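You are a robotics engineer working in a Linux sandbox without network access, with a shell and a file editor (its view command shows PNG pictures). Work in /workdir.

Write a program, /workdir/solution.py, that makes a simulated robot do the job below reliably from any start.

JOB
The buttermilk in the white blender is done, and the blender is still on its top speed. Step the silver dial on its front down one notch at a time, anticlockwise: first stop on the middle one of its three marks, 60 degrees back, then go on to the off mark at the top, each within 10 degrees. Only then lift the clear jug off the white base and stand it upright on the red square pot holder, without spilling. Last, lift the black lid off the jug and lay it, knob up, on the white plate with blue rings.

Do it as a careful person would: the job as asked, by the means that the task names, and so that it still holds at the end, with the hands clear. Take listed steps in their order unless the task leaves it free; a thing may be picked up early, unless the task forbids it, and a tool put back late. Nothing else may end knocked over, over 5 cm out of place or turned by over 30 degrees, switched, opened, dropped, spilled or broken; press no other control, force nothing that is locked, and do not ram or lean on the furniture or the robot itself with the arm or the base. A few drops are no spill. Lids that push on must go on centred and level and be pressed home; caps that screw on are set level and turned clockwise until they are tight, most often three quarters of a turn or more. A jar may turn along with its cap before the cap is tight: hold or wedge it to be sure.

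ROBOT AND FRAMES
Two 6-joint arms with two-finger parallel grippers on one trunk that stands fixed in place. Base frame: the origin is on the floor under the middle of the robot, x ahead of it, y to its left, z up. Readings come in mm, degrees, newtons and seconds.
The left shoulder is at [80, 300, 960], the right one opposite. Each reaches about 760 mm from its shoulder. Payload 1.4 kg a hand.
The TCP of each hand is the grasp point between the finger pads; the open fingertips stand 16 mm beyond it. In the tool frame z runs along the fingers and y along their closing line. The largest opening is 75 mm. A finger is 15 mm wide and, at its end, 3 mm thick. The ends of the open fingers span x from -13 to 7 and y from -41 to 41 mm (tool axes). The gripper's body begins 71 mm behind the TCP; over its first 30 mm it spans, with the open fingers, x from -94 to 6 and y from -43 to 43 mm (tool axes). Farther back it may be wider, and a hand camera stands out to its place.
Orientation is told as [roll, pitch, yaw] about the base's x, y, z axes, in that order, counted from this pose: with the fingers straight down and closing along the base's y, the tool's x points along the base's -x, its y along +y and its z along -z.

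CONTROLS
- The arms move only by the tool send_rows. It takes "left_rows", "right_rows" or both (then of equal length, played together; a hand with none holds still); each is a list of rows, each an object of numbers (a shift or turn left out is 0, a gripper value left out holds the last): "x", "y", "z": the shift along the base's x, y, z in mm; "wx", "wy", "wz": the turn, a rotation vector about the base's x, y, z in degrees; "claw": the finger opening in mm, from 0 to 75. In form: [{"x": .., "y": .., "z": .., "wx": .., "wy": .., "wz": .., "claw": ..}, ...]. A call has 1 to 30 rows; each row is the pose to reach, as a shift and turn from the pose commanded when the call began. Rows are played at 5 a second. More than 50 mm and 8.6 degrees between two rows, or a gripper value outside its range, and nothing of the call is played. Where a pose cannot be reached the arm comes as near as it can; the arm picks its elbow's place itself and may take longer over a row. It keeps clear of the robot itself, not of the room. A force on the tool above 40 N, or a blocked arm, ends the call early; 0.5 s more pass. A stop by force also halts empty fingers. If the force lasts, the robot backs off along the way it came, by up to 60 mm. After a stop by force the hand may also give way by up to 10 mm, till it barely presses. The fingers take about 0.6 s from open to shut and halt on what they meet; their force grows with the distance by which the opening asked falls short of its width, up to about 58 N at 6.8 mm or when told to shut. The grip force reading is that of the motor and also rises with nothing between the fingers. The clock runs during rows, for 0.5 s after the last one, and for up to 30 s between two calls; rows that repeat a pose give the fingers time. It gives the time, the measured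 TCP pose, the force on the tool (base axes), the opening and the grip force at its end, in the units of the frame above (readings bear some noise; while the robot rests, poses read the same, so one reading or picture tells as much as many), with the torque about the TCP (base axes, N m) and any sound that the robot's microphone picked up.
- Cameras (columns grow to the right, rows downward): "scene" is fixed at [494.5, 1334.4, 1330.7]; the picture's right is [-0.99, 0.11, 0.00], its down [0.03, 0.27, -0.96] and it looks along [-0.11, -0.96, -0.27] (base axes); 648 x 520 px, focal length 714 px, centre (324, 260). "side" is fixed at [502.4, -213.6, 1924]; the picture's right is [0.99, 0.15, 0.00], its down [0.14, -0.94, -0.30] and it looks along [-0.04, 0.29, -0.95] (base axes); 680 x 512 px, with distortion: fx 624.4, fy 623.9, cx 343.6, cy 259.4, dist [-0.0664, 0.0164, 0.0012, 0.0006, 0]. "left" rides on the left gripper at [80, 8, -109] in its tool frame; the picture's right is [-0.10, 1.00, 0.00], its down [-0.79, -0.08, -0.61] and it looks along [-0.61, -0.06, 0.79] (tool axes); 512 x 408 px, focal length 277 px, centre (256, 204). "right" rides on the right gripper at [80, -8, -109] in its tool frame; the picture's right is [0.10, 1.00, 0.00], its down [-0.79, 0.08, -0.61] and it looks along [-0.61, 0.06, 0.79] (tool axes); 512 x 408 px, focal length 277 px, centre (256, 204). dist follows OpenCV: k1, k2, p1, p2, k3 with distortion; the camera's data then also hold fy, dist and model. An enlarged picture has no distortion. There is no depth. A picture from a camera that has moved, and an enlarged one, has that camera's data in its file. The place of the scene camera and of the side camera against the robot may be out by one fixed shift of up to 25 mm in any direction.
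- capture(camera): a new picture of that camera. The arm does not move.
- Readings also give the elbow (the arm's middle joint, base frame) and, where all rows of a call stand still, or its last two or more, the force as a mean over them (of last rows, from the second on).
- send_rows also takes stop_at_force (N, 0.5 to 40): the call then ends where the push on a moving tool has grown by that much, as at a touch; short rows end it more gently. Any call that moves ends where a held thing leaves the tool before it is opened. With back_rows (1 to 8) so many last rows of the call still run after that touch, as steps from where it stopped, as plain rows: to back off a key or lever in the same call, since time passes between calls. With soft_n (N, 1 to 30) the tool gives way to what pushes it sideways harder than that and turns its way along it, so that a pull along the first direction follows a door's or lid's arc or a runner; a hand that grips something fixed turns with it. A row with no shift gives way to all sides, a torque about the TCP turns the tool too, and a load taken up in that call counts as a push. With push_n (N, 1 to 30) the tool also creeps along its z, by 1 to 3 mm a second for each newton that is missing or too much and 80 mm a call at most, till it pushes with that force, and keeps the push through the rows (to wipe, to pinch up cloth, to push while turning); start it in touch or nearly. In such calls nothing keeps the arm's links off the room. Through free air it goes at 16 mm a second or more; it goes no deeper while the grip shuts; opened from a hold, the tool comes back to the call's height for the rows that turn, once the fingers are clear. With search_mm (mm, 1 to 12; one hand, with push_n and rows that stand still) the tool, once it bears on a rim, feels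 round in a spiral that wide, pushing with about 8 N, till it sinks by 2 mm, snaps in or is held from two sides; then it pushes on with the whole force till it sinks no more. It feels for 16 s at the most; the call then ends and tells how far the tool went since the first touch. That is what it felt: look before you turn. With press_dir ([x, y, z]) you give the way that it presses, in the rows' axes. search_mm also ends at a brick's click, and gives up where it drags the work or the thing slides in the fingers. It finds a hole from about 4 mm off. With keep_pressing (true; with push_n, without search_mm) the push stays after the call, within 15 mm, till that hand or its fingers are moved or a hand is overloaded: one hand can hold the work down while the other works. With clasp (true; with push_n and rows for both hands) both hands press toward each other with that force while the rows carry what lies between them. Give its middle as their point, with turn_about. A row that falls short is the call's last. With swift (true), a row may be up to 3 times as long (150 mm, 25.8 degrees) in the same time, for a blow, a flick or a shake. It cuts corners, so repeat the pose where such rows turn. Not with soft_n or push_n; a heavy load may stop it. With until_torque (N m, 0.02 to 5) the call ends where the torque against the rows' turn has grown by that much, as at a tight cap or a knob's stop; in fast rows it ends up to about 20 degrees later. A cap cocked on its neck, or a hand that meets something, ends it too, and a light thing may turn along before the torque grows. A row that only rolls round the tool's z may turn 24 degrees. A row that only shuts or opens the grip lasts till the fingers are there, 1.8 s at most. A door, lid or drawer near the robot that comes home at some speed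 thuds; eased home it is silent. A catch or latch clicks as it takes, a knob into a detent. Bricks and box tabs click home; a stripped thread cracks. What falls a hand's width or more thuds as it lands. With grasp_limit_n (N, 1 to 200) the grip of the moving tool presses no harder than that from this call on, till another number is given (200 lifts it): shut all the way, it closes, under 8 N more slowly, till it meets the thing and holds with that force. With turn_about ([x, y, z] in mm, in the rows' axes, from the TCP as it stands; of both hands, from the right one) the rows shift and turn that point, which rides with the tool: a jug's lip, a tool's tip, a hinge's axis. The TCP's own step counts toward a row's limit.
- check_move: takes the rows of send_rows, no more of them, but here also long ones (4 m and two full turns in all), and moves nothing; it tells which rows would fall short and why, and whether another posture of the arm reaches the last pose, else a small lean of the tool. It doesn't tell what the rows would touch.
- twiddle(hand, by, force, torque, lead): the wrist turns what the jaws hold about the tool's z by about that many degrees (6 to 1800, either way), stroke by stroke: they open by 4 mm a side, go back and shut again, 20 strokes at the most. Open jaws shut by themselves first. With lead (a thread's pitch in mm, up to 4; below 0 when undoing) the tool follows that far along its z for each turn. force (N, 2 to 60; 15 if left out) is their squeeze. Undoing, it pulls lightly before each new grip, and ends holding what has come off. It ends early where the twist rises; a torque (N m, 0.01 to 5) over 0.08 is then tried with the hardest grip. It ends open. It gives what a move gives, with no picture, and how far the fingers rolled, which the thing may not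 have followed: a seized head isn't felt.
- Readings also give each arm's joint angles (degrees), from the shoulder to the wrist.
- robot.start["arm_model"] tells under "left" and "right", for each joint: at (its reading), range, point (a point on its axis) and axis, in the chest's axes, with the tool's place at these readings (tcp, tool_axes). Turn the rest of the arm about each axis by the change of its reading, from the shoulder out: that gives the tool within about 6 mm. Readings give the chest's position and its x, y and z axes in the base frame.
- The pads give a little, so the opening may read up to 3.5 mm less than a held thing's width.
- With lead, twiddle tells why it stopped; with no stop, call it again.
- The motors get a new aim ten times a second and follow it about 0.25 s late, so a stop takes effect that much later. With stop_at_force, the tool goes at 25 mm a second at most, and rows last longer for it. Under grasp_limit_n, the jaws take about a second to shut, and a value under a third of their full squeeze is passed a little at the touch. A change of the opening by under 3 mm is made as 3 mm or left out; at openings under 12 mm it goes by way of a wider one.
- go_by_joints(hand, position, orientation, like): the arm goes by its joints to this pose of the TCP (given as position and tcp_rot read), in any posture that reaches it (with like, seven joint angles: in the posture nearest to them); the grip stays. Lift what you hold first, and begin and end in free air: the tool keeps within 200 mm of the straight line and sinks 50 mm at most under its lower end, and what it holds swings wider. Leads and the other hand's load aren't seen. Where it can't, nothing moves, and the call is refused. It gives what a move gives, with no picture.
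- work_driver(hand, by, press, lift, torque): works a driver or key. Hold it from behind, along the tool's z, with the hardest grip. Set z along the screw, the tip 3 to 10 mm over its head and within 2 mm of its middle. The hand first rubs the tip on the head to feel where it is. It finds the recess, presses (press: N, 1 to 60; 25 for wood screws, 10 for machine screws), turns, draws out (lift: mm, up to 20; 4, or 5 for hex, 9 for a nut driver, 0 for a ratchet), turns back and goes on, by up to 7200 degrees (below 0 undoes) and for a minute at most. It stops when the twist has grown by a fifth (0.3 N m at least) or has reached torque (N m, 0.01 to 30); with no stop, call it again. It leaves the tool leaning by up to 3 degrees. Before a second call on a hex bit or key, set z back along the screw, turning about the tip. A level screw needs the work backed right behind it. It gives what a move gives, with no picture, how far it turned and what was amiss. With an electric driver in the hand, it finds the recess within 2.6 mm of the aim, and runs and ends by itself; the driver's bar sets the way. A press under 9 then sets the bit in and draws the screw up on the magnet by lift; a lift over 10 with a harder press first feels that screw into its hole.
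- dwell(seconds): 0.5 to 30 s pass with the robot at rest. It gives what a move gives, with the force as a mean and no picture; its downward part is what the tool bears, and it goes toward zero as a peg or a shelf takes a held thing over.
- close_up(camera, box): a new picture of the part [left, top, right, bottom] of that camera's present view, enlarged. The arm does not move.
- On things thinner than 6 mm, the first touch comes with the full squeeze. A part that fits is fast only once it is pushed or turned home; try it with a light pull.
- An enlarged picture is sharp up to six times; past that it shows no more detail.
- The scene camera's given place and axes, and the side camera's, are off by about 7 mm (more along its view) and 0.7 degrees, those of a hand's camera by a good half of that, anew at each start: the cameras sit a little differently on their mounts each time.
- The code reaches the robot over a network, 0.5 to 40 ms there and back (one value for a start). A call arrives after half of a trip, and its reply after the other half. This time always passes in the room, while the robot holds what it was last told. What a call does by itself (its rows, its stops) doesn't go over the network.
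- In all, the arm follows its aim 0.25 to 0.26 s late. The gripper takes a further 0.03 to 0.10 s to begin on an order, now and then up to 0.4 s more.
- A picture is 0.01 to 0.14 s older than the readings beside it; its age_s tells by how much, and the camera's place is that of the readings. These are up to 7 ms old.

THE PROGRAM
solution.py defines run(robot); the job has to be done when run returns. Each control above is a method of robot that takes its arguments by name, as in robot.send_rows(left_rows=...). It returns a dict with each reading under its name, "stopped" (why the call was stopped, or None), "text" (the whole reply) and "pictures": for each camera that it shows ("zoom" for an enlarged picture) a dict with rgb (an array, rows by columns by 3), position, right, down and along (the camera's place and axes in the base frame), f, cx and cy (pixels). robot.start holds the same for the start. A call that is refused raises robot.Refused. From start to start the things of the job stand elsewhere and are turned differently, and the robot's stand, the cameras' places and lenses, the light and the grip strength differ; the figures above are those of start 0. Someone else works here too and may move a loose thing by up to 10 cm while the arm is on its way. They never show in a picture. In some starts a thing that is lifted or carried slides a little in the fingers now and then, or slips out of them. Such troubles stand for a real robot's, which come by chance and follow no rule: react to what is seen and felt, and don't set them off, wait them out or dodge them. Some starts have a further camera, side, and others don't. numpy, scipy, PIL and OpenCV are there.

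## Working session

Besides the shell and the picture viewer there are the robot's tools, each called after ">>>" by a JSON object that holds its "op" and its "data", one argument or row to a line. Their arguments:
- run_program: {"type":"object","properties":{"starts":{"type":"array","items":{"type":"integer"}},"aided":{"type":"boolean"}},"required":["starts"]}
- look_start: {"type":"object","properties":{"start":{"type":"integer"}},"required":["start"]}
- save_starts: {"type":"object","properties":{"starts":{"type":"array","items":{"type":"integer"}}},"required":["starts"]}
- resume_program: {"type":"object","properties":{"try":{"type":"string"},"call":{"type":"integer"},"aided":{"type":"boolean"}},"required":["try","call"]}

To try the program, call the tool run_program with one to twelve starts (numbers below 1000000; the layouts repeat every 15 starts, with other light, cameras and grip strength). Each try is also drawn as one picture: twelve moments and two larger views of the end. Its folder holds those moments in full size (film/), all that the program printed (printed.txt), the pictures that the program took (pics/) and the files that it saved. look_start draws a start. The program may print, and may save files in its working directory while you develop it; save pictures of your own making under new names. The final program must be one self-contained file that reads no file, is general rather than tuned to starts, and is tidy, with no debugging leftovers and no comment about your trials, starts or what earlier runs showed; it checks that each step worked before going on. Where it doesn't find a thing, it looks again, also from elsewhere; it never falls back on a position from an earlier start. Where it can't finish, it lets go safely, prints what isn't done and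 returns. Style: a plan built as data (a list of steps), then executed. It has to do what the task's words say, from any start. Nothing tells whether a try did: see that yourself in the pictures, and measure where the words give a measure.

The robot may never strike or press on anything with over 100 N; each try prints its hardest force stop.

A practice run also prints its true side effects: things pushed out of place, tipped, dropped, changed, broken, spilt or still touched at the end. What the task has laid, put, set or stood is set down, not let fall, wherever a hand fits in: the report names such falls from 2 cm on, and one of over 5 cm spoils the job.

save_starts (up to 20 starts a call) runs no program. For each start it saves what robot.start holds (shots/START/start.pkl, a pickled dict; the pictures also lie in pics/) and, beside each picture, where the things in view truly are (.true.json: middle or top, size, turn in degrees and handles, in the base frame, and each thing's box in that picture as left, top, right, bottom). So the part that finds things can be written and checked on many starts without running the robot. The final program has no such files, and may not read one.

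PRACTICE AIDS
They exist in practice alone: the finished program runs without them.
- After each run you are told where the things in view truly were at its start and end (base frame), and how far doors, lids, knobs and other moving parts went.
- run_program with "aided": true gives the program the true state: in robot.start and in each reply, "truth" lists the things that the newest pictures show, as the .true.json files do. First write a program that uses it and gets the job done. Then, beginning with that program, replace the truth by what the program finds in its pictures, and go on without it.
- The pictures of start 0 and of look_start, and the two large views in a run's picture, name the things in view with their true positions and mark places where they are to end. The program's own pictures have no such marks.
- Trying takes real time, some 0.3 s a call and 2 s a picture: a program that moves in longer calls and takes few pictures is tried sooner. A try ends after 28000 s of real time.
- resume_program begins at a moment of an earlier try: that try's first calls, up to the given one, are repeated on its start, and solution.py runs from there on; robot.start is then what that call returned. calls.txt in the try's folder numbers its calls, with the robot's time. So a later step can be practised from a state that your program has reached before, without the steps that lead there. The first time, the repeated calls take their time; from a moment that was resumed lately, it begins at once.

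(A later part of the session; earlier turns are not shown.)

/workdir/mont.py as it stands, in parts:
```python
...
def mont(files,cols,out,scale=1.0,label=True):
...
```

```bash
cd /workdir && cat src/d_arm.py src/z_dev.py
```

```text
# ---------------------------------------------------------------- arms

JOINT_STIFFNESS = np.array([80, 80, 80, 10, 10, 10.0])  # N m per radian
STRAIGHTEST_ELBOW = 20
WIDE_OPEN = 75


class Chain:
    """An arm's six joints."""

    def __init__(self, model, chest):
        moving = np.linalg.norm(model["axis"], axis=1) > 0.5
        self.rest, self.limits, points, axes = (np.array(model[key], float)[moving]
                                                for key in ("at", "range", "point", "axis"))
        self.points, self.axes = chest.at(points), axes @ chest.turn.T
        turn = Rotation.from_matrix(chest.turn @ np.transpose(model["tool_axes"])).as_matrix()
        self.tool = Pose(chest.at(model["tcp"]), turn)

    def forward(self, angles):
        """The tool's pose, with a point and the direction of each joint's axis."""
        link, points, axes = upright((0, 0, 0)), [], []
        for point, axis, change in zip(self.points, self.axes, angles - self.rest):
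            points.append(link.at(point))
            axes.append(link.turn @ unit(axis))
            link = link.swung(points[-1], axes[-1] * change)
        return Pose(link.at(self.tool.place), link.turn @ self.tool.turn), np.array(points), np.array(axes)

    def solve(self, goal):
        """The angles that come nearest to the goal, and by how much they miss it."""
        angles = self.rest
        for _ in range(40):
            tool, points, axes = self.forward(angles)
            miss = np.r_[tool.gap_to(goal)] * [1, 1, 1, 3, 3, 3]
            if np.abs(miss).max() < 0.05:
                break
            slopes = np.c_[np.radians(np.cross(axes, tool.place - points)), 3 * axes]
            change = np.linalg.solve(slopes @ slopes.T + 0.05 * np.eye(6), slopes @ miss)
            angles = np.clip(angles + change * min(1, 20 / np.abs(change).max()), *self.limits.T)
        return angles, np.linalg.norm(miss)

    def margin(self, *goals):
        """The least room that any joint has left at these goals; below zero if out of reach."""
        def room(angles, miss):
            return min(*(angles - self.limits[:, 0]), *(self.limits[:, 1] - angles),
                       angles[2] - STRAIGHTEST_ELBOW) - miss
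        return min(room(*self.solve(goal)) for goal in goals)

    def braced(self, goal, mass_centre, weight):
        """The pose to command so that the soft joints, under this load, sag to the goal."""
        angles, _ = self.solve(goal)
        tool, points, axes = self.forward(angles)
        torques = np.cross(axes, tool.at(mass_centre) - points) @ UP * weight / 1000
        return self.forward(angles + np.degrees(torques / JOINT_STIFFNESS))[0]


class Arm:
    """One arm with its gripper and camera. aim is the pose last commanded."""

    def __init__(self, robot, readings, side):
        self.robot, self.readings, self.side = robot, readings, side
        chest = Pose(np.array(readings["chest position"]), np.transpose(readings["chest axes"]))
        self.chain = Chain(readings["arm_model"][side], chest)
        self.shoulder = self.chain.points[1]
        self.aim = self.pose
        self.lens = Lens(readings["pictures"][side], self.pose)
        self.finger_pictures = [readings["pictures"][side]["rgb"]]

    @property
    def pose(self):
        return Pose(np.array(self.readings[self.side + "_position"], float),
                    tool_turn(*self.readings[self.side + "_tcp_rot"]))

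    @property
    def opening(self):
        return self.readings[self.side + "_grip_width"]

    def order(self, control, aim, **arguments):
        try:
            reply = control(**arguments)
        except self.robot.Refused as refusal:
            raise Trouble(f"the {self.side} arm refused: {refusal}") from refusal
        self.readings.update(reply)
        self.aim = self.pose if reply["stopped"] else aim
        if reply["stopped"]:
            raise Trouble(f"the {self.side} arm stopped: {reply['stopped']}")

    def play(self, aims, claw=None, **options):
        grip = {} if claw is None else {"claw": float(claw)}
        for first in range(0, len(aims), 30):
            part = aims[first:first + 30]
            rows = [dict(zip(("x", "y", "z", "wx", "wy", "wz"), np.r_[self.aim.gap_to(aim)].tolist()), **grip)
                    for aim in part]
            self.order(self.robot.send_rows, part[-1], **{self.side + "_rows": rows}, **options)

    def move(self, goal, claw=None, pace=35):
        self.play(self.aim.path_to(goal, pace, 7), claw)

    def reach(self, goal, claw=None, pace=15):
        """Move to the goal, and make up for what the soft joints fall short by."""
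        for _ in range(4):
            shift, spin = self.pose.gap_to(goal)
            if claw is None and np.linalg.norm(shift) < 1.5 and np.linalg.norm(spin) < 0.8:
                break
            self.move(self.aim.moved(shift, spin), claw, pace)
            claw = None

    def leap(self, aim):
        """Go by the joints, which unlike rows bears any lag behind the aim."""
        self.order(self.robot.go_by_joints, aim, hand=self.side, position=aim.place.tolist(),
                   orientation=tool_angles(aim.turn).tolist(), like=self.readings[self.side + "_joint angles"])

    def wait(self, seconds):
        self.order(self.robot.dwell, self.aim, seconds=seconds)

    def grip(self, force, width, name):
        self.play([self.aim] * 2, 0, grasp_limit_n=force)
        require(abs(self.opening - width) < 5, f"the fingers missed the {name}")

    def release(self, claw):
        self.play([self.aim] * 3, claw)

    def back_off(self):
        self.move(self.aim.moved(-65 * self.aim.turn[:, 2]), pace=15)

    def facing(self, eye, point):
        """The tool's pose that puts its camera at eye, with the point in the part clear of the fingers."""
        sight = np.subtract(point, eye)
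        pitch = np.degrees(np.arcsin(unit(sight)[2])) + 75
        turn = tool_turn(0, -pitch, heading(sight))
        return Pose(np.array(eye) - turn @ self.lens.place, turn)

    def look(self):
        picture = self.robot.capture(camera=self.side)["pictures"][self.side]
        if self.opening > WIDE_OPEN - 0.5 and len(self.finger_pictures) < 4:
            self.calibrate(picture)
        return View(picture, self.pose, self.lens, self.opening)

    def calibrate(self, picture):
        """Find the camera's true place from the fingertips, the one thing dark in all pictures."""
        self.finger_pictures.append(picture["rgb"])
        self.lens.error = np.zeros(3)
        view = View({**picture, "rgb": np.max(self.finger_pictures, 0)}, self.pose, self.lens, None)
        fit = locate(view, fingertips(WIDE_OPEN), [self.pose], (10, 10, 10), (0, 0, 0), 2)
        if fit.support > 0.5:
            self.lens.error = -self.pose.own(fit.pose.place)

    def zoom(self, points, margin):
        """An enlarged view of these points and so many mm round them."""
        local = self.pose.own(np.vstack(points))
        pixels = self.lens.project(local)
        border = margin * self.lens.focal / np.linalg.norm(local - self.lens.place, axis=1, keepdims=True)
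        low, high = (pixels - border).min(0), (pixels + border).max(0)
        half = self.lens.size / 2 * np.clip(((high - low) / self.lens.size).max(), 1 / 6, 0.99)
        middle = np.clip((low + high) / 2, half, self.lens.size - half)
        reply = self.robot.close_up(camera=self.side, box=np.r_[middle - half, middle + half].astype(int).tolist())
        return View(reply["pictures"]["zoom"], self.pose, self.lens, self.opening)
# ---------------------------------------------------------------- dev only
import pickle, traceback, time, builtins, os
np.set_printoptions(suppress=True, precision=1, linewidth=220)
_LOG, _FITS, _STATE = [], [], {}
def dbg(*a): open('dbg.txt', 'a').write(' '.join(map(str, a)) + '\n')
def print(*a): builtins.print(*a); dbg('PRINT', *a)
class _Spy:
    def __init__(s, r): s.r = r; s.start = r.start; s.Refused = r.Refused; s.last = dict(r.start)
    def __getattr__(s, name):
        def call(**kw):
            r = getattr(s.r, name)(**kw); s.last.update(r); _LOG.append((name, _STATE.get('step', ''), kw, dict(r)))
            h = kw.get('hand') or kw.get('camera') or ('left' if 'left_rows' in kw else 'right' if 'right_rows' in kw else None)
            L = s.last; line = f"[{len(_LOG)}] t={L['clock']} {name} {h or ''}"
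            if h in ('left', 'right') and 'camera' not in kw:
                line += f" p={L[h+'_position']} r={L[h+'_tcp_rot']} F={L[h+'_wrist_force']} w={L[h+'_grip_width']} g={L[h+'_finger_force']} q={np.array(L[h+'_joint angles'])[[0,1,3,4,5,6]]}"
                c = _STATE['job'].carry if 'job' in _STATE else None
                if c is not None and c.arm.side == h: line += f" foot={Pose(np.array(L[h+'_position']), tool_turn(*L[h+'_tcp_rot'])).at(c.foot)}"
            line += ' '.join([''] + [l for l in r['text'].split('\n') if 'heard' in l.lower()]) + (f" STOPPED {r['stopped']}" if r['stopped'] else '')
            dbg(line)
            tr = r.get('truth')
            if tr and 'camera' in kw:
                for t in (tr['things'] if isinstance(tr, dict) else tr):
                    if t['name'] in ('blender jug', 'blender lid', 'pot holder', 'dinner plate', 'mixer grinder speed dial'):
                        dbg('      TRUE', t['name'], t['centre'], 'tilt', t.get('tilt'), 'yaw', t.get('yaw'), 'z', t.get('foot_top_z'), t.get('now', ''), t.get('handles', ''))
            return r
        return call
_NAMES = {id(v): k for k, v in list(globals().items()) if isinstance(v, list) and v and isinstance(v[0], Part)}
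_locate, _view_init, _dial_angle = locate, View.__init__, dial_angle
def _vi(self, picture, tool, lens, opening):
    _view_init(self, picture, tool, lens, opening); self.rgb = picture['rgb']; self.call = len(_LOG); self.opening = opening
View.__init__ = _vi
def locate(view, shape, guesses, spread, sway, step=5.0):
    t = time.time(); s = _locate(view, shape, guesses, spread, sway, step); name = _NAMES.get(id(shape), 'TIPS')
    if s.pose is not None:
        d = s.pose.place - guesses[0].place if len(guesses) == 1 else ''
        dbg(f"    fit {name} {s.support:.2f} at {s.pose.place} moved {d} rot {rotation_vector(s.pose.turn) if name != 'TIPS' else -guesses[0].own(s.pose.place)} {time.time()-t:.1f}s")
        _FITS.append(dict(call=view.call, name=name, pose=tuple(s.pose), support=s.support, guesses=[tuple(g) for g in guesses], spread=spread, sway=sway, step=step, error=view.lens.error.copy(), tool=tuple(view.tool), opening=view.opening, stage=_STATE.get('step')))
    return s
def dial_angle(view, blender):
    a = _dial_angle(view, blender); dbg('    dial', np.array(a)); return a
def _traced(f):
    def g(job, *a):
        _STATE.update(step=f.__name__, job=job); dbg('==', f.__name__, *[getattr(x, 'name', x) for x in a]); return f(job, *a)
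    return g
PLAN = [(goal, [(_traced(s[0]), *s[1:]) for s in steps]) for goal, steps in PLAN]
Job.recover = _traced(Job.recover)
SNAP = True
_bear = Carry.bear
def _snap(c):
    if SNAP and c.cargo is THE_JUG:
        tool = c.arm.pose; guess = Pose(c.place, tool.turn @ c.grasp.turn.T @ c.pose.turn)
        s = _locate(c.arm.look(), HANDLED_JUG, [guess], (15, 6, 15), (8, 8, 8), 3)
        dbg(f"    in hand {s.support:.2f} handle at {tool.own(s.pose.at(HANDLE_GRIP))} turned {rotation_vector(guess.turn.T @ s.pose.turn)}")
def bear(c, aim, *a):
    if not hasattr(c, 'n'): c.n = 0; _snap(c)
    _bear(c, aim, *a); c.n += 1; dbg(f"      aim {aim.place} lag {c.place - aim.place}")
    if c.n % 2 == 0: _snap(c)
Carry.bear = bear
_run = run
def run(robot):
    spy = _Spy(robot)
    try: _run(spy)
    except Exception: print(traceback.format_exc())
    pickle.dump((dict(robot.start), _LOG), open('log.pkl', 'wb')); pickle.dump(_FITS, open('fits.pkl', 'wb'))
```

```bash
cd /workdir && cat src/e_job.py
```

```text
# ---------------------------------------------------------------- finding and watching

COUNTER = 800
SURE = 0.7

# A thing on the counter, the hand that looks for it, and its lookouts as (eye, point looked at).
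Landmark = namedtuple("Landmark", "name shape yaws sway side lookouts")
THE_BLENDER = Landmark("blender", BLENDER, (0,), (5, 5, 10), "right", [
    ((270, -100, 1020), (620, -60, 900)), ((280, -250, 1060), (660, -120, 900)), ((280, -10, 1060), (660, 0, 900))])
THE_POT_HOLDER = Landmark("pot holder", POT_HOLDER, (0, 30, 60), (6, 6, 20), "left", [
    ((230, 370, 1070), (510, 110, 810)), ((240, 340, 1130), (520, -30, 810)), ((240, 380, 1130), (540, 260, 810))])
THE_PLATE = Landmark("plate", PLATE, (0,), (6, 6, 0), "right", [
    ((300, -160, 1100), (340, 350, 810)), ((280, -130, 1160), (440, 400, 810)), ((300, -130, 1160), (270, 400, 810))])


def scan(view, landmark):
    """The best fit of the landmark on all the counter that this view shows."""
    cells = np.array(list(product(range(250, 850, 100), range(-400, 601, 100), [COUNTER])), float)
    guesses = [upright(cell, yaw) for cell in cells[view.shows(cells + 30 * UP)] for yaw in landmark.yaws]
    return locate(view, landmark.shape, guesses, (56, 56, 56), landmark.sway, 8)


def sight(view, name, shape, guess, spread, sway, step=4):
    sighting = locate(view, shape, [guess], spread, sway, step)
    require(sighting.support > 0.5, f"the {name} is not where it was expected")
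    return sighting.pose


def search_for(arm, landmark):
    """Look from one lookout after another. Gives the landmark's pose and where it was seen from."""
    for eye, point in landmark.lookouts:
        arm.leap(arm.facing(eye, point))
        arm.wait(0.5)
        pose, support = scan(arm.look(), landmark)
        if support > SURE:
            return pose, eye
    raise Trouble(f"the {landmark.name} is nowhere to be seen")


class Watch:
    """A hand that keeps its camera on the landmark on which the other hand sets something down."""

    def __init__(self, arm, landmark):
        self.arm, self.landmark = arm, landmark
        self.find()

    def find(self):
        arm, landmark = self.arm, self.landmark
        self.pose, eye = search_for(arm, landmark)
        arm.leap(arm.facing(eye, self.pose.place + 25 * UP))
        arm.wait(0.5)
        self.pose = sight(arm.zoom(self.rim, 30), landmark.name, landmark.shape, self.pose, (24, 24, 24), landmark.sway)

    @property
    def rim(self):
        return self.pose.at(self.landmark.shape[0].points)

    @property
    def frame(self):
        """The landmark's place, with axes that are level as the landmark shows the counter to be."""
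        return Pose(self.pose.place, rotation(np.degrees(np.cross(UP, self.pose.turn[:, 2]))))

    def still_sees(self, view):
        pose, support = locate(view, self.landmark.shape, [self.pose], (12, 12, 0), (0, 0, self.landmark.sway[2]), 4)
        if support > SURE:
            self.pose = pose
        return support > SURE

    def spot(self, cargo, offset, spread):
        """The cargo's offset from the landmark, expected about here. None if the landmark has moved."""
        frame = self.frame
        guess = Pose(frame.at(offset), frame.turn)
        view = self.arm.zoom([*self.rim, *guess.at(lathe((cargo.radius, 0), (cargo.radius, 35)))], 30)
        pose = sight(view, cargo.name, cargo.shape, guess, [spread] * 3, (4, 4, 0))
        view.cover(pose.at(lathe((cargo.radius, -5), (cargo.radius + 15, 200))))
        return self.frame.own(pose.place) if self.still_sees(view) else None


# ---------------------------------------------------------------- carrying

# weight, force: N. width: of the part gripped. droop: how far the load rolls the hand beyond its
# readings. pace: the longest step of a carry. lift: its height. seat: the foot's height over the
# counter at the end. heights: where the way down pauses for a look. touch: the lag at a landing.
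Cargo = namedtuple("Cargo", "name shape radius weight mass_centre force width claw droop pace lift seat heights touch")
THE_JUG = Cargo("jug", COLLAR, 56, 9.6, JUG_MASS_CENTRE, 200, 17, 46, 4, 25, 70, POT_HOLDER_TOP, (110, 45), 26)
THE_LID = Cargo("lid", BARE_LID, 76, 1.0, 20 * UP, 30, 50, WIDE_OPEN, 0, 50, 45, PLATE_WELL, (65, 30), 11)


class Carry:
    """A thing in a hand. Places are those of its foot; swing is its yaw since it was gripped."""

    def __init__(self, arm, cargo, pose):
        arm.grip(cargo.force, cargo.width, cargo.name)
        self.arm, self.cargo, self.pose = arm, cargo, pose
        self.grasp = arm.pose
        self.foot = self.grasp.own(pose.place)
        self.mass_centre = self.grasp.own(pose.at(cargo.mass_centre))
        self.aim = upright(pose.place)
        self.lags = []

    @property
    def place(self):
        return self.arm.pose.at(self.foot)

    @property
    def held(self):
        return self.arm.opening > self.cargo.width / 2

    def tool_for(self, aim, droop=0.0):
        turn = aim.turn @ rotation(self.pose.turn[:, 0] * droop) @ self.grasp.turn
        return Pose(aim.place - turn @ self.foot, turn)

    def bear(self, aim, share=1.0, droop=None):
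        tool = self.tool_for(aim, self.cargo.droop if droop is None else droop)
        self.arm.leap(self.arm.chain.braced(tool, self.mass_centre, share * self.cargo.weight))
        self.aim = aim
        if abs(self.arm.opening - self.cargo.width) > 4:
            self.arm.wait(1)
        require(self.held, f"the {self.cargo.name} slipped out of the fingers")

    def go(self, place, swing=None):
        """Carry it in short steps. The arm's friction leaves it within a band about each aim."""
        lag = np.mean(self.lags) if self.lags else 0.0
        goal = Pose(place - UP * lag, self.aim.turn if swing is None else yawed(swing))
        for aim in self.aim.path_to(goal, self.cargo.pace, 8):
            self.bear(aim)
            if self.place[2] > self.pose.place[2] + 15:
                self.lags.append(self.place[2] - aim.place[2])

    def take_weight(self):
        for share in (0.45, 0.9):
            self.bear(self.aim, share, share * self.cargo.droop)

    def rise(self):
        """Go up till the foot is well clear of where the thing stood."""
        top = self.pose.place[2] + self.cargo.lift
        self.go(level(self.aim.place) + UP * top)
        for _ in range(5):
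            if self.place[2] > top - self.cargo.touch:
                return
            self.bear(self.aim.moved(20 * UP))
        raise Trouble(f"the {self.cargo.name} does not come up")

    def land(self):
        """Lower it till the hand no longer follows its aim."""
        for _ in range(24):
            self.bear(self.aim.moved(-UP * self.cargo.touch / 3))
            if self.place[2] - self.aim.place[2] > np.mean(self.lags) + self.cargo.touch:
                return
        raise Trouble(f"the {self.cargo.name} meets nothing to stand on")

    def let_go(self):
        """Hand over the weight, open and draw back. Gives the thing's pose."""
        for share in (0.5, 0.0):
            self.bear(Pose(self.place, self.aim.turn), share, share * self.cargo.droop)
        rest = Pose(self.place, self.aim.turn @ self.pose.turn)
        self.arm.release(self.cargo.claw)
        self.arm.back_off()
        return rest


# ---------------------------------------------------------------- the job

DIAL_TOLERANCE = 5
ON_TARGET = 18


class Job:
    """The steps. What a hand has found is kept in terms of that hand's own readings."""

    def __init__(self, robot):
        readings = dict(robot.start)
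        self.arms = {side: Arm(robot, readings, side) for side in ("left", "right")}
        self.left, self.right = self.arms.values()
        self.blender = self.jug = self.lid = self.watch = self.carry = None
        self.target = None  # the watched landmark's place, for the hand that carries

    def rest(self, *sides):
        for side in sides:
            arm = self.arms[side]
            arm.move(Pose(np.array([340, np.sign(arm.shoulder[1]) * 320, 1110]), tool_turn(0, -30, 0)), WIDE_OPEN)

    def find_blender(self):
        if self.blender is None:
            self.blender, _ = search_for(self.right, THE_BLENDER)

    def watch_over(self, landmark):
        self.watch = Watch(self.arms[landmark.side], landmark)

    def read_dial(self):
        view = self.right.zoom([self.blender.at(DIAL.place)], 62)
        self.blender = sight(view, "dial", DISC, self.blender, (24, 24, 24), (0, 0, 0))
        angle, clarity = dial_angle(view, self.blender)
        require(clarity > 2, "the dial cannot be read")
        return angle

    def dial_grasp(self, roll, distance=0):
        tool = Pose(self.blender.at(DIAL.at((4, 0, 21 + distance))), self.blender.turn @ tool_turn(0, -57, 0))
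        return tool.swung(self.blender.at(DIAL.place), self.blender.turn @ DIAL_AXIS * roll)

    def turn_dial(self, mark):
        arm = self.right
        arm.move(self.dial_grasp(0, 75), 55)
        excess = np.clip(self.read_dial() - mark, -65, 65)
        if abs(excess) <= DIAL_TOLERANCE:
            return
        arm.reach(self.dial_grasp(excess / 2, 45))
        self.read_dial()
        arm.reach(self.dial_grasp(excess / 2), pace=10)
        arm.grip(25, 33, "dial")
        centre, axis = self.blender.at(DIAL.place), self.blender.turn @ DIAL_AXIS
        arm.play([arm.aim.swung(centre, -axis * angle) for angle in np.linspace(0, excess, 14)[1:]])
        arm.release(55)
        arm.move(arm.aim.moved(-55 * axis), pace=15)

    def check_dial(self, mark):
        self.right.wait(2)
        require(abs(self.read_dial() - mark) <= DIAL_TOLERANCE, "the dial is off its mark")

    def handle_grasp(self, pitch, distance=0):
        turn = self.jug.turn @ tool_turn(0, -pitch, 0)
        return Pose(self.jug.at(HANDLE_GRIP + (6 - distance, 0, 0)), turn)

    def take_jug(self):
        arm = self.right
        if self.jug is None:
            self.jug = Pose(self.blender.at(BASE_HEIGHT * UP), self.blender.turn)
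        self.target = self.watch.pose.place
        seen, support = scan(self.left.look(), THE_BLENDER)
        if support > SURE:
            self.target = self.blender.at(seen.own(self.target) * [1, 1, 0])
        arm.move(Pose(self.jug.at((-150, -120, 120)), self.jug.turn @ tool_turn(0, -70, 0)), THE_JUG.claw)
        self.jug = sight(arm.look(), "jug", HANDLED_JUG, self.jug, (28, 28, 28), (2, 2, 10))
        pitch = max((85, 90), key=lambda pitch: min(5, arm.chain.margin(self.handle_grasp(pitch).moved(70 * UP))))
        arm.reach(self.handle_grasp(pitch, 70))
        self.jug = sight(arm.look(), "jug", HANDLED_JUG, self.jug, (3, 14, 14), (1, 0.5, 1), 3)
        arm.reach(self.handle_grasp(pitch))
        self.carry = Carry(arm, THE_JUG, self.jug)

    def knob_grasp(self, pitch, back=0, up=0):
        yaw = heading(self.lid.place - self.left.shoulder)
        turn = self.lid.turn @ tool_turn(0, -pitch, yaw)
        corner = self.lid.at(yawed(yaw) @ (-back, 0, KNOB_FOOT + 1.5 + up))
        return Pose(corner - turn @ FINGER_CORNER, turn)

    def take_lid(self):
        arm = self.left
        pitch = max((45, 50, 55), key=lambda pitch: min(3, arm.chain.margin(self.knob_grasp(pitch, up=55))))
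        arm.move(self.knob_grasp(pitch, 90, 75), WIDE_OPEN)
        self.lid = sight(arm.look(), "lid", LID, self.lid, (32, 32, 32), (3, 3, 0))
        arm.reach(self.knob_grasp(pitch, 30, 22))
        self.lid = sight(arm.look(), "lid", LID, self.lid, (12, 12, 12), (2, 2, 0), 3)
        arm.reach(self.knob_grasp(pitch, 0, 8))
        self.lid = sight(arm.look(), "lid", LID, self.lid, (6, 6, 6), (1, 1, 0), 2)
        arm.reach(self.knob_grasp(pitch), pace=5)
        self.carry = Carry(arm, THE_LID, self.lid)
        self.target = level(self.watch.pose.place) + UP * (self.lid.place[2] - LID_SEAT - POT_HOLDER_TOP)

    def best_swing(self):
        """The swing that leaves most room to the joints, and between the hand and the blender."""
        carry, arm = self.carry, self.carry.arm
        natural = heading(self.target - arm.shoulder) - heading(carry.pose.place - arm.shoulder)

        def merit(swing):
            tool = carry.tool_for(upright(self.target + carry.cargo.seat * UP, swing))
            joints = arm.chain.margin(tool, tool.moved(-60 * tool.turn[:, 2]), tool.moved(UP * (carry.place - self.target)))
            gaps = np.linalg.norm((tool.at(HAND_CORNERS) - self.blender.place)[:, :2], axis=1) - BASE_RADIUS
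            return min(joints, (gaps.min() - 10) / 3 if arm is self.right else 12, 12) - abs(swing - natural) / 15
        return max(range(-60, 81, 10), key=merit)

    def carry_over(self):
        self.carry.rise()
        self.carry.go(level(self.target) + UP * (self.carry.pose.place[2] + self.carry.cargo.lift), self.best_swing())

    def lift(self):
        self.carry.take_weight()
        self.carry_over()

    def measure(self, spread=40):
        """The cargo's offset from its seat, as the watching hand sees it."""
        carry = self.carry
        carry.arm.wait(0.5)
        offset = self.watch.spot(carry.cargo, carry.place - self.target, spread)
        if offset is None:
            return None
        self.target = carry.place - offset
        return offset - carry.cargo.seat * UP

    def lower(self):
        """Bring the cargo down on the landmark. Gives up at once if the landmark has been moved."""
        carry, cargo = self.carry, self.carry.cargo
        if not self.watch.still_sees(self.watch.arm.zoom(self.watch.rim, 30)):
            return False
        for height in cargo.heights + cargo.heights[-1:] * 3:
            carry.go(self.target + UP * (cargo.seat + height))
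            miss = self.measure()
            if miss is None:
                return False
            if height == cargo.heights[-1] and np.hypot(*miss[:2]) < 8:
                break
        carry.bear(carry.aim.moved(-level(miss)))
        carry.land()
        miss = self.measure(16)
        return miss is not None and np.linalg.norm(miss) < ON_TARGET

    def set_down(self):
        for _ in range(3):
            if self.lower():
                return
            self.carry.rise()
            before = self.watch.pose.place
            self.watch.find()
            self.target = self.target + level(self.watch.pose.place - before)
            self.carry_over()
        raise Trouble(f"the {self.carry.cargo.name} does not come to rest on the {self.watch.landmark.name}")

    def release(self):
        carry, self.carry = self.carry, None
        rest = carry.let_go()
        if carry.cargo is THE_JUG:
            self.jug = rest
        else:
            self.lid = rest

    def check_placed(self, cargo):
        offset = self.watch.spot(cargo, cargo.seat * UP, 24)
        require(offset is not None and np.linalg.norm(offset - cargo.seat * UP) < ON_TARGET,
                f"the {cargo.name} is not squarely on the {self.watch.landmark.name}")
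        if cargo is THE_JUG:
            self.lid = upright(self.watch.frame.at(offset + LID_SEAT * UP))

    def recover(self):
        """Set down what is in a hand where it was bound, and draw both hands away."""
        if self.carry is not None and self.carry.held:
            self.carry_over()
            self.carry.go(self.target + UP * self.carry.cargo.heights[0])
            self.carry.land()
            self.release()
        self.carry = None
        for arm in self.arms.values():
            arm.release(min(WIDE_OPEN, arm.opening + 25))
            arm.back_off()
        self.rest(*self.arms)
        self.blender = None


PLAN = [
    ("raise the hands", [(Job.rest, "left", "right")]),
    ("turn the dial to its middle mark", [(Job.find_blender,), (Job.turn_dial, 60), (Job.check_dial, 60)]),
    ("turn the dial to the off mark", [(Job.find_blender,), (Job.turn_dial, 0), (Job.check_dial, 0)]),
    ("stand the jug on the pot holder", [
        (Job.find_blender,), (Job.watch_over, THE_POT_HOLDER), (Job.take_jug,), (Job.lift,), (Job.set_down,),
        (Job.release,), (Job.check_placed, THE_JUG)]),
    ("lay the lid on the plate", [
        (Job.rest, "right"), (Job.watch_over, THE_PLATE), (Job.take_lid,), (Job.lift,), (Job.set_down,),
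        (Job.release,), (Job.check_placed, THE_LID)]),
    ("take the hands clear", [(Job.rest, "left", "right")]),
]
ATTEMPTS = 3


def accomplish(job, steps):
    for _ in range(ATTEMPTS):
        try:
            for step, *arguments in steps:
                step(job, *arguments)
            return True
        except Trouble as trouble:
            print(f"Trouble: {trouble}.")
        try:
            job.recover()
        except Trouble as trouble:
            print(f"Trouble while drawing back: {trouble}.")
    return False


def run(robot):
    job = Job(robot)
    for index, (_, steps) in enumerate(PLAN):
        if not accomplish(job, steps):
            print("Not done: " + "; ".join(goal for goal, _ in PLAN[index:]) + ".")
            return
    print("Done.")
```

```bash
cd /workdir && cat e14.py && ls runs/017_start10 && cat runs/017_start10/dbg.txt | cut -c1-260 | head -80; cat runs/017_start10/printed.txt | head -40
```

```text
def run(robot):
    b=Rob(robot); h='right'; b.show=lambda *a:None
    p0,R=b.pose(h)
    def look(tag):
        b.cap('scene'); t=b.thing('blender jug'); print(tag,'read',b.pose(h)[0],'w',b.last['right_grip_width'],'jug yaw',t['yaw'],'tilt',t['tilt'],t['handles'])
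        return np.array(t['handles'][0])
    H0=look('start')
    for dz,depth in ((-15,0),(-15,8),(-15,16),(-8,8),(0,0),(0,6)):
        H=look('--- dz %s depth %s'%(dz,depth)); G=p0+(H-H0)+[64+depth,-1,dz]
        b.go(h,b.cmd[h][0]+G-[30,0,0]-b.pose(h)[0],b.cmd[h][1],step=15,claw=46); settle(b,h,G-[30,0,0],R)
        b.go(h,b.cmd[h][0]+[30,0,0],b.cmd[h][1],step=8); settle(b,h,G,R); look('in')
        b.grip(h,0,grasp_limit_n=200,hold=1); look('shut'); b.cap(h)
        b.grip(h,46,hold=2); b.go(h,b.cmd[h][0]-[60,0,0],b.cmd[h][1],step=15)
    b.save()
calls.txt
dbg.txt
film
film.png
log.pkl
pics
printed.txt
solution.py
start read [ 604.6 -165.8 1091.9] w 45.8 jug yaw -90.0 tilt 0 [[670.0, -168.0, 1077.0]]
--- dz -15 depth 0 read [ 604.6 -165.8 1091.9] w 45.8 jug yaw -90.0 tilt 0 [[670.0, -168.0, 1077.0]]
    err [0.6 0.3 4.4] [ 0.2 -0.6 -0.2]
    err [0.4 0.3 2.7] [-0.  -0.2 -0. ]
in read [ 669.  -166.5 1079.6] w 45.8 jug yaw -90.0 tilt 0 [[670.0, -168.0, 1077.0]]
shut read [ 669.  -166.7 1079.2] w 17.2 jug yaw -90.0 tilt 0 [[670.0, -167.0, 1077.0]]
--- dz -15 depth 8 read [ 613.1 -166.2 1063.9] w 46.2 jug yaw -91.0 tilt 0 [[669.0, -167.0, 1077.0]]
    err [-0.5 -0.4 -1.6] [-0.6  0.8 -0.1]
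    err [ 0.4 -0.6  1.6] [-0.1  0.1  0. ]
    err [ 0.5 -1.3  4.3] [ 0.1 -0.7 -0.2]
    err [ 0.4 -1.   3.8] [ 0.1 -0.5 -0.2]
in read [ 676.  -166.8 1080.7] w 46.2 jug yaw -90.0 tilt 0 [[671.0, -167.0, 1077.0]]
shut read [ 675.5 -167.3 1079.4] w 16.6 jug yaw -90.0 tilt 0 [[671.0, -167.0, 1077.0]]
--- dz -15 depth 16 read [ 620.6 -163.2 1063.3] w 45.6 jug yaw -90.0 tilt 0 [[670.0, -167.0, 1077.0]]
    err [-1.2 -1.3  1.3] [-0.1  0.6  0.3]
    err [-0.5  1.  -1.2] [-0.1  0.5  0. ]
    err [ 0.4 -3.3  2.7] [ 0.2 -0.3 -0.7]
    err [ 0.4 -2.5  2.5] [ 0.3 -0.3 -0.3]
in read [ 685.  -168.3 1079.4] w 45.4 jug yaw -83.0 tilt 0 [[689.0, -169.0, 1077.0]]
shut read [ 684.8 -166.2 1078.6] w 17.7 jug yaw -83.0 tilt 0 [[689.0, -169.0, 1077.0]]
--- dz -8 depth 8 read [ 628.1 -159.  1065.7] w 45.6 jug yaw -83.0 tilt 0 [[689.0, -168.0, 1077.0]]
    err [-1.  0. -2.] [-0.3  1.1  0.5]
    err [0.1 0.2 2.3] [ 0.  -0.   0.3]
    err [ 1.2 -5.4  3.9] [ 0.4 -0.6 -0.7]
    err [ 1.4 -3.3  4.1] [ 0.4 -0.7 -0.6]
in read [ 697.  -170.1 1088. ] w 45.6 jug yaw -75.0 tilt 1 [[711.0, -167.0, 1079.0]]
shut read [ 696.3 -165.9 1088.1] w 17.7 jug yaw -75.0 tilt 0 [[709.0, -168.0, 1077.0]]
--- dz 0 depth 0 read [ 638.8 -157.4 1068.6] w 45.6 jug yaw -75.0 tilt 0 [[709.0, -168.0, 1077.0]]
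    err [-1.   0.   3.1] [-0.2  0.6  0.3]
    err [ 0.8 -0.3  3.8] [ 0.  -0.4 -0. ]
    err [ 0.9 -6.1  7.1] [ 0.5 -1.1 -0.9]
    err [ 1.5 -3.   6.4] [ 0.4 -0.8 -0.2]
in read [ 709.1 -169.8 1098.3] w 45.5 jug yaw -70.0 tilt 3 [[727.0, -164.0, 1080.0]]
shut read [ 708.5 -165.2 1098.9] w 17.7 jug yaw -69.0 tilt 0 [[723.0, -167.0, 1077.0]]
--- dz 0 depth 6 read [ 651.9 -158.2 1071.1] w 45.6 jug yaw -72.0 tilt 0 [[723.0, -159.0, 1077.0]]
    err [ 0.1 -2.5  9.8] [-0.1 -0.1  0.3]
    err [ 1.6 -3.5  9.7] [ 0.3 -0.9 -0.4]
    err [ 1.9 -6.9  7.4] [ 0.2 -1.1 -1.2]
    err [-0.2  4.4  2.8] [-0.1 -0.4  0.6]
in read [ 727.4 -153.4 1094.7] w 45.6 jug yaw -58.0 tilt 8 [[773.0, -144.0, 1074.0]]
shut read [ 725.8 -144.7 1082.5] w 0.0 jug yaw -58.0 tilt 4 [[765.0, -145.0, 1076.0]]
```

```bash
cd /workdir && cat sh.py fv.py && cat m5.py | head -40; cat lib.py | head -120
```

```text
"""python3 sh.py RUN START from to [regex to drop]: compact part of dbg.txt between step names"""
import sys,re
L=open(f'runs/{sys.argv[1]}_start{sys.argv[2]}/dbg.txt').read().split('\n')
def idx(k,start=0):
    n,_,c=k.partition(':'); hits=[i for i,l in enumerate(L) if l.startswith('== '+n) and i>=start]
    return hits[int(c or 0)] if len(hits)>int(c or 0) else len(L)
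a=idx(sys.argv[3]); b=idx(sys.argv[4],a+1)
drop=sys.argv[5] if len(sys.argv)>5 else '^$'
for l in L[a:b]:
    if re.search(drop,l): continue
    l=re.sub(r' q=\[.*?\]| F=\[.*?\]|go_by_|send_| \d+\.\ds$|blender |,','',l); l=re.sub(r'(\d)\.0\b',r'\1',l); l=re.sub(r'\s+',' ',l); print(l[:170])
"""python3 fv.py RUN START calls|names cols scale : overlay of logged fits -> v/a.png"""
from dv import *
def load(run,start):
    d=f'runs/{run}_start{start}/'; st,log=pickle.load(open(d+'log.pkl','rb')); return st,log,pickle.load(open(d+'fits.pkl','rb'))
def view_of(st,log,f):
    name,step,kw,r=log[f['call']-1]; h=kw['camera']; pic=list(r['pictures'].values())[0]
    ln=Lens(st['pictures'][h],toolpose(st,h)); ln.error=f['error']; v=View(pic,Pose(*f['tool']),ln,f['opening']); v.rgb=pic['rgb']; v.reply=r; v.pic=pic; v.hand=h; return v
def true_of(v,name):
    tr=v.reply.get('truth')
    for t in (tr['things'] if isinstance(tr,dict) else tr or []):
        if t['name']==name: return t
def overlay(st,log,fits,call,s=1.25,label=''):
    fs=[f for f in fits if f['call']==call and f['name']!='TIPS']; v=view_of(st,log,fs[0])
    im=draw(v,[(globals()[f['name']],Pose(*f['pose'])) for f in fs],s)
    cv2.putText(im,f"{label} {call} "+' '.join(f"{f['name']} {f['support']:.2f}" for f in fs),(4,16),0,.5,(0,255,0),1); return im
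if __name__=='__main__':
    ims=[]
    for start in sys.argv[2].split(','):
        st,log,fits=load(sys.argv[1],start); calls=[]
        for k in sys.argv[3].split(','):
            if k.isdigit(): calls.append(int(k))
            else:
                n,_,i=k.partition(':'); c=sorted({f['call'] for f in fits if f['name']==n}); calls+=c if not i else ([c[int(i)]] if -len(c)<=int(i)<len(c) else [])
        ims+=[overlay(st,log,fits,c,float(sys.argv[5]),start) for c in calls]
    mont(ims,int(sys.argv[4]),'v/a.png',1)
from lib import *
from builtins import print
import json,glob
L={}
for i in range(15):
    s=pickle.load(open(f'shots/{i}/start.pkl','rb')); th={}
    for f in glob.glob(f'shots/{i}/pics/*.true.json'):
        for t in json.load(open(f))['things']: th.setdefault(t['name'],t)
    L[i]=(s,th)
if __name__=='__main__':
  m=L[0][0]['arm_model']['left']; print(m)
  for i,(s,th) in L.items():
    K=Kin(s['arm_model']['left']); pot=th['pot holder']['centre']; pl=th['dinner plate']['centre']; B=th['blender lid']['centre']
    yaw=np.degrees(np.arctan2(pot[1]-300,pot[0]-80)); ok=[]
    for t in range(0,70,5):
        q,e1,e2=K.ik(np.array([pot[0],pot[1],1090.]),rpy([0,-t,yaw]))
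        if e1<.5 and e2<.3: ok.append(t)
    yaw2=np.degrees(np.arctan2(pl[1]-300,pl[0]-80)); ok2=[]
    for t in range(0,70,5):
        q,e1,e2=K.ik(np.array([pl[0],pl[1],845.]),rpy([0,-t,yaw2]))
        if e1<.5 and e2<.3: ok2.append(t)
    print(i,'B',B[:2],'pot',pot[:2],th['pot holder']['yaw'],'plate',pl[:2],'knob pitch',ok[:1],'plate pitch',ok2[-1:])
import numpy as np, cv2, pickle, time
from scipy.spatial.transform import Rotation as Rot
from scipy.optimize import least_squares
R0=np.diag([-1.,1.,-1.])
def rv(v): return Rot.from_rotvec(np.radians(np.asarray(v,float))).as_matrix()
def logR(R): return np.degrees(Rot.from_matrix(R).as_rotvec())
def rpy(a): return Rot.from_euler('xyz',a,degrees=True).as_matrix()@R0
def to_rpy(R): return Rot.from_matrix(R@R0.T).as_euler('xyz',degrees=True)
def unit(v):
    v=np.asarray(v,float); return v/np.linalg.norm(v)
class Kin:
    def __init__(s,m,chest=(0,0,960)):
        s.at=np.array(m['at']); s.rng=np.array(m['range']); s.pt=np.array(m['point'])+chest; s.ax=np.array(m['axis'])
        s.tcp=np.array(m['tcp'])+chest
        U,_,V=np.linalg.svd(np.array(m['tool_axes']).T); s.R=U@V
        s.idx=[i for i in range(7) if np.linalg.norm(s.ax[i])>.5]
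    def fk(s,q,full=False):
        R=np.eye(3); t=np.zeros(3); pts=[]; axs=[]
        for i in s.idx:
            pts.append(R@s.pt[i]+t); axs.append(R@s.ax[i])
            Ri=rv(unit(s.ax[i])*(q[i]-s.at[i]))
            t=t+R@(s.pt[i]-Ri@s.pt[i]); R=R@Ri
        if full: return R@s.tcp+t,R@s.R,np.array(pts),np.array(axs)
        return R@s.tcp+t,R@s.R
    def ik(s,p,R,q0=None):
        q=np.array(s.at if q0 is None else q0,float)
        for _ in range(60):
            pp,RR,pts,axs=s.fk(q,True)
            e=np.r_[p-pp,logR(R@RR.T)*3]
            if np.abs(e).max()<.02: break
            J=np.vstack([np.radians(np.cross(axs,pp-pts)).T,axs.T*3])
            dq=np.linalg.solve(J.T@J+.05*np.eye(6),J.T@e)
            dq*=min(1,20/np.abs(dq).max())
            q[s.idx]+=dq; q=np.clip(q,s.rng[:,0],s.rng[:,1])
        return q,np.linalg.norm(e[:3]),np.linalg.norm(e[3:])/3
class Rob:
    def __init__(s,robot):
        s.r=robot; s.last=robot.start; s.log=[]
        s.cmd={h:s.pose(h) for h in('left','right')}
        s.n=0
    def pose(s,h): return np.array(s.last[h+'_position'],float),rpy(s.last[h+'_tcp_rot'])
    def call(s,name,tag='',**kw):
        r=getattr(s.r,name)(**kw); s.n+=1
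        if 'left_position' in r or 'right_position' in r: s.last={**s.last,**r}
        s.log.append((name,tag,{k:v for k,v in kw.items()},{k:v for k,v in r.items()}))
        return r
    def save(s,f='log.pkl'):
        pickle.dump((dict(s.r.start),s.log),open(f,'wb'))
    def path(s,h,poses,claw=None,step=30,dstep=7,hold=0,tag='',**kw):
        p,R=s.cmd[h]; seq=[]
        for p1,R1 in poses:
            p1=np.array(p1,float); w=logR(R1@R.T)
            n=max(1,int(np.ceil(max(np.linalg.norm(p1-p)/step,np.linalg.norm(w)/dstep))))
            seq+=[(p+(p1-p)*k/n,rv(w*k/n)@R) for k in range(1,n+1)]
            p,R=p1,R1
        seq+=[seq[-1]]*hold
        while seq:
            part,seq=seq[:30],seq[30:]
            p0,Rc=s.cmd[h]; rows=[]
            for p,R in part:
                row=dict(zip(('x','y','z','wx','wy','wz'),map(float,np.r_[p-p0,logR(R@Rc.T)])))
                if claw is not None: row['claw']=float(claw)
                rows.append(row)
            r=s.call('send_rows',tag,**{h+'_rows':rows},**kw)
            s.cmd[h]=part[-1]
            if r['stopped']:
                print('STOPPED',r['stopped']); s.cmd[h]=s.pose(h); break
        s.show(h,tag)
        return r
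    def show(s,h,tag=''):
        p,R=s.pose(h); L=s.last
        print(f"[{s.n}] t={L['clock']} {tag} {h} p={p} dp={np.round(p-s.cmd[h][0],1)} dR={np.round(logR(R@s.cmd[h][1].T),1)} F={L[h+'_wrist_force']} T={L[h+'_ft_torque']} w={L[h+'_grip_width']} g={L[h+'_finger_force']} q={L[h+'_joint angles']}", *[l for l in L['text'].split('\n') if 'sound' in l.lower() or 'hear' in l.lower()])
    def go(s,h,p,R,**kw): return s.path(h,[(p,R)],**kw)
    def grip(s,h,claw,**kw): return s.path(h,[s.cmd[h]],claw=claw,**kw)
    def cap(s,c,tag=''):
        r=s.call('capture',tag,camera=c); return r['pictures'][c]
    def zoom(s,c,box,tag=''):
        r=s.call('close_up',tag,camera=c,box=[int(b) for b in box]); return r['pictures']['zoom']
    def thing(s,name):
        for r in [l[3] for l in s.log[::-1]]+[s.r.start]:
            tr=r.get('truth')
            if tr:
                for t in (tr['things'] if isinstance(tr,dict) else tr):
                    if t['name']==name: return t
def proj(c,P):
    d=np.asarray(P,float)-c['position']; z=d@c['along']
    x=d@c['right']/z; y=d@c['down']/z
    if 'dist' in c and c['dist'] is not None:
        k1,k2,p1,p2,k3=c['dist']; r2=x*x+y*y; k=1+k1*r2+k2*r2**2+k3*r2**3
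        x,y=x*k+2*p1*x*y+p2*(r2+2*x*x),y*k+p1*(r2+2*y*y)+2*p2*x*y
    return np.stack([c['f']*x+c['cx'],c.get('fy',c['f'])*y+c['cy']],-1)
def boxat(c,P,r):
    u,v=proj(c,P); H,W=c['rgb'].shape[:2]
    u=np.clip(u,r*W/H,W-r*W/H); v=np.clip(v,r,H-r)
    return [u-r*W/H,v-r,u+r*W/H,v+r]
def settle(b,h,p,R,n=2,tag='',gain=.8):
    p=np.array(p,float)
    for _ in range(n):
        pm,Rm=b.pose(h); e=p-pm; w=logR(R@Rm.T)
        if np.linalg.norm(e)<1.5 and np.linalg.norm(w)<.7: break
        pc,Rc=b.cmd[h]
        b.go(h,pc+gain*e,rv(gain*w)@Rc,tag=tag+' settle')
        print('    err',np.round(b.pose(h)[0]-p,1),np.round(logR(b.pose(h)[1]@R.T),1))
def tr(b,name,*keys):
    t=b.thing(name); print('   TRUTH',name,{k:t.get(k) for k in keys})
_out=[]
def print(*a):
    open('dbg.txt','a').write(' '.join(map(str,a))+'\n')
KP=np.array([80,80,80,10,10,10.])
def loaded(K,p,R,com,W,q0=None):
    """command pose that holds the TCP at p,R with weight W at com (tool frame)"""
    q,e1,e2=K.ik(p,R,q0); pp,RR,pts,axs=K.fk(q,True)
    tau=np.cross(axs,pp+RR@com-pts)@np.array([0,0,-W])/1000
    qc=q.copy(); qc[K.idx]-=np.degrees(tau/KP)
    return K.fk(qc)
def joints(b,h,e,tag=''):
    r=b.call('go_by_joints',tag,hand=h,position=[float(x) for x in e[0]],orientation=[float(x) for x in to_rpy(e[1])],like=[float(x) for x in b.last[h+'_joint angles']])
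    if r['stopped']: print('STOPPED',r['stopped'])
    b.cmd[h]=b.pose(h) if r['stopped'] else e
    b.show(h,tag); return r
```

```bash
cd /workdir && ls runs/017_start10/pics | head -60; cat mont.py; python3 sh.py 016 10 take_jug lift 'TRUE (pot|dinner|mixer|lid)|lid'
```

```text
056_scene.json
056_scene.png
057_scene.json
057_scene.png
062_scene.json
062_scene.png
064_scene.json
064_scene.png
065_right.json
065_right.png
068_scene.json
068_scene.png
076_scene.json
076_scene.png
078_scene.json
078_scene.png
079_right.json
079_right.png
082_scene.json
082_scene.png
090_scene.json
090_scene.png
092_scene.json
092_scene.png
093_right.json
093_right.png
096_scene.json
096_scene.png
104_scene.json
104_scene.png
106_scene.json
106_scene.png
107_right.json
107_right.png
110_scene.json
110_scene.png
118_scene.json
118_scene.png
120_scene.json
120_scene.png
121_right.json
121_right.png
124_scene.json
124_scene.png
131_scene.json
131_scene.png
133_scene.json
133_scene.png
134_right.json
134_right.png
import sys,cv2,numpy as np,os
def mont(files,cols,out,scale=1.0,label=True):
    ims=[]
    for f in files:
        im=cv2.imread(f) if isinstance(f,str) else f
        if im is None: im=np.zeros((10,10,3),np.uint8)
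        im=cv2.resize(im,None,fx=scale,fy=scale,interpolation=cv2.INTER_AREA if scale<1 else cv2.INTER_CUBIC)
        if label and isinstance(f,str): cv2.putText(im,f[-32:],(3,14),0,0.45,(0,255,255),1)
        ims.append(im)
    h=max(i.shape[0] for i in ims);w=max(i.shape[1] for i in ims)
    rows=(len(ims)+cols-1)//cols
    M=np.zeros((rows*h,cols*w,3),np.uint8)
    for k,i in enumerate(ims): M[k//cols*h:k//cols*h+i.shape[0],k%cols*w:k%cols*w+i.shape[1]]=i
    cv2.imwrite(out,M)
if __name__=='__main__':
    mont(sys.argv[4:],int(sys.argv[2]),sys.argv[1],float(sys.argv[3]))
== take_jug
[40] t=56.4 capture left
 TRUE jug [670 -85 1053] tilt 0 yaw -90 z [950 1155] [[670 -168 1077]]
 fit TIPS 0.93 at [ 334.4 293.1 1053.6] moved [-3.8 3.8 1. ] rot [-2.9 -1.1 4.5]
 fit BLENDER 0.93 at [688.5 -56.4 834.8] moved rot [ 2.4 -5.6 -1.1]
[41] t=60.4 rows right p=[520.7 -179.7 1068.8] r=[4.1 -70.7 -3.2] w=45.8 g=0
[42] t=60.4 capture right
 TRUE jug [670 -85 1053] tilt 0 yaw -90 z [950 1155] [[670 -168 1077]]
 fit HANDLED_JUG 0.95 at [673. -53.4 966.4] moved [4.6 0. 9.8] rot [ 1.5 -1.9 -0.1]
[43] t=62.7 rows right p=[599.7 -163.8 1090.5] r=[30.6 -85.7 -29.8] w=45.8 g=0.1
[44] t=63.4 rows right p=[604.6 -165.8 1092.1] r=[26.3 -86.7 -26.3] w=45.8 g=0.1
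[45] t=63.4 capture right
 TRUE jug [670 -85 1053] tilt 0 yaw -90 z [950 1155] [[670 -168 1077]]
 fit HANDLED_JUG 0.97 at [677. -57.5 963.1] moved [ 3.9 -4.2 -3.3] rot [ 1.1 -1.5 0.6]
[46] t=65.5 rows right p=[681.9 -170.2 1098.4] r=[31.4 -87.3 -31.7] w=45.6 g=0.1
[47] t=66.2 rows right p=[681.8 -169.6 1098.2] r=[27.4 -87.1 -27.2] w=45.6 g=0.1
[48] t=67 rows right p=[682 -169.1 1097.9] r=[27.6 -87.1 -27] w=45.6 g=0
[49] t=67.7 rows right p=[680.9 -168 1090.9] r=[17.7 -86.3 -16.8] w=45.6 g=0
[50] t=69 rows right p=[680.4 -167.3 1089.4] r=[15.4 -86.1 -14.5] w=17.6 g=52.1
```

```bash
cd /workdir && python3 - <<'P'
import cv2
from mont import mont
d='runs/017_start10/pics/'
ims=[]
for n in ('064','078','092'):
    im=cv2.imread(d+n+'_scene.png'); ims.append(cv2.resize(im[130:330,130:380],None,fx=2.05,fy=2.04,interpolation=cv2.INTER_CUBIC))
for n in ('065','079','093'): ims.append(cv2.imread(d+n+'_right.png'))
mont(ims,3,'v/a.png',1)
P
```

```text
(no output)
```

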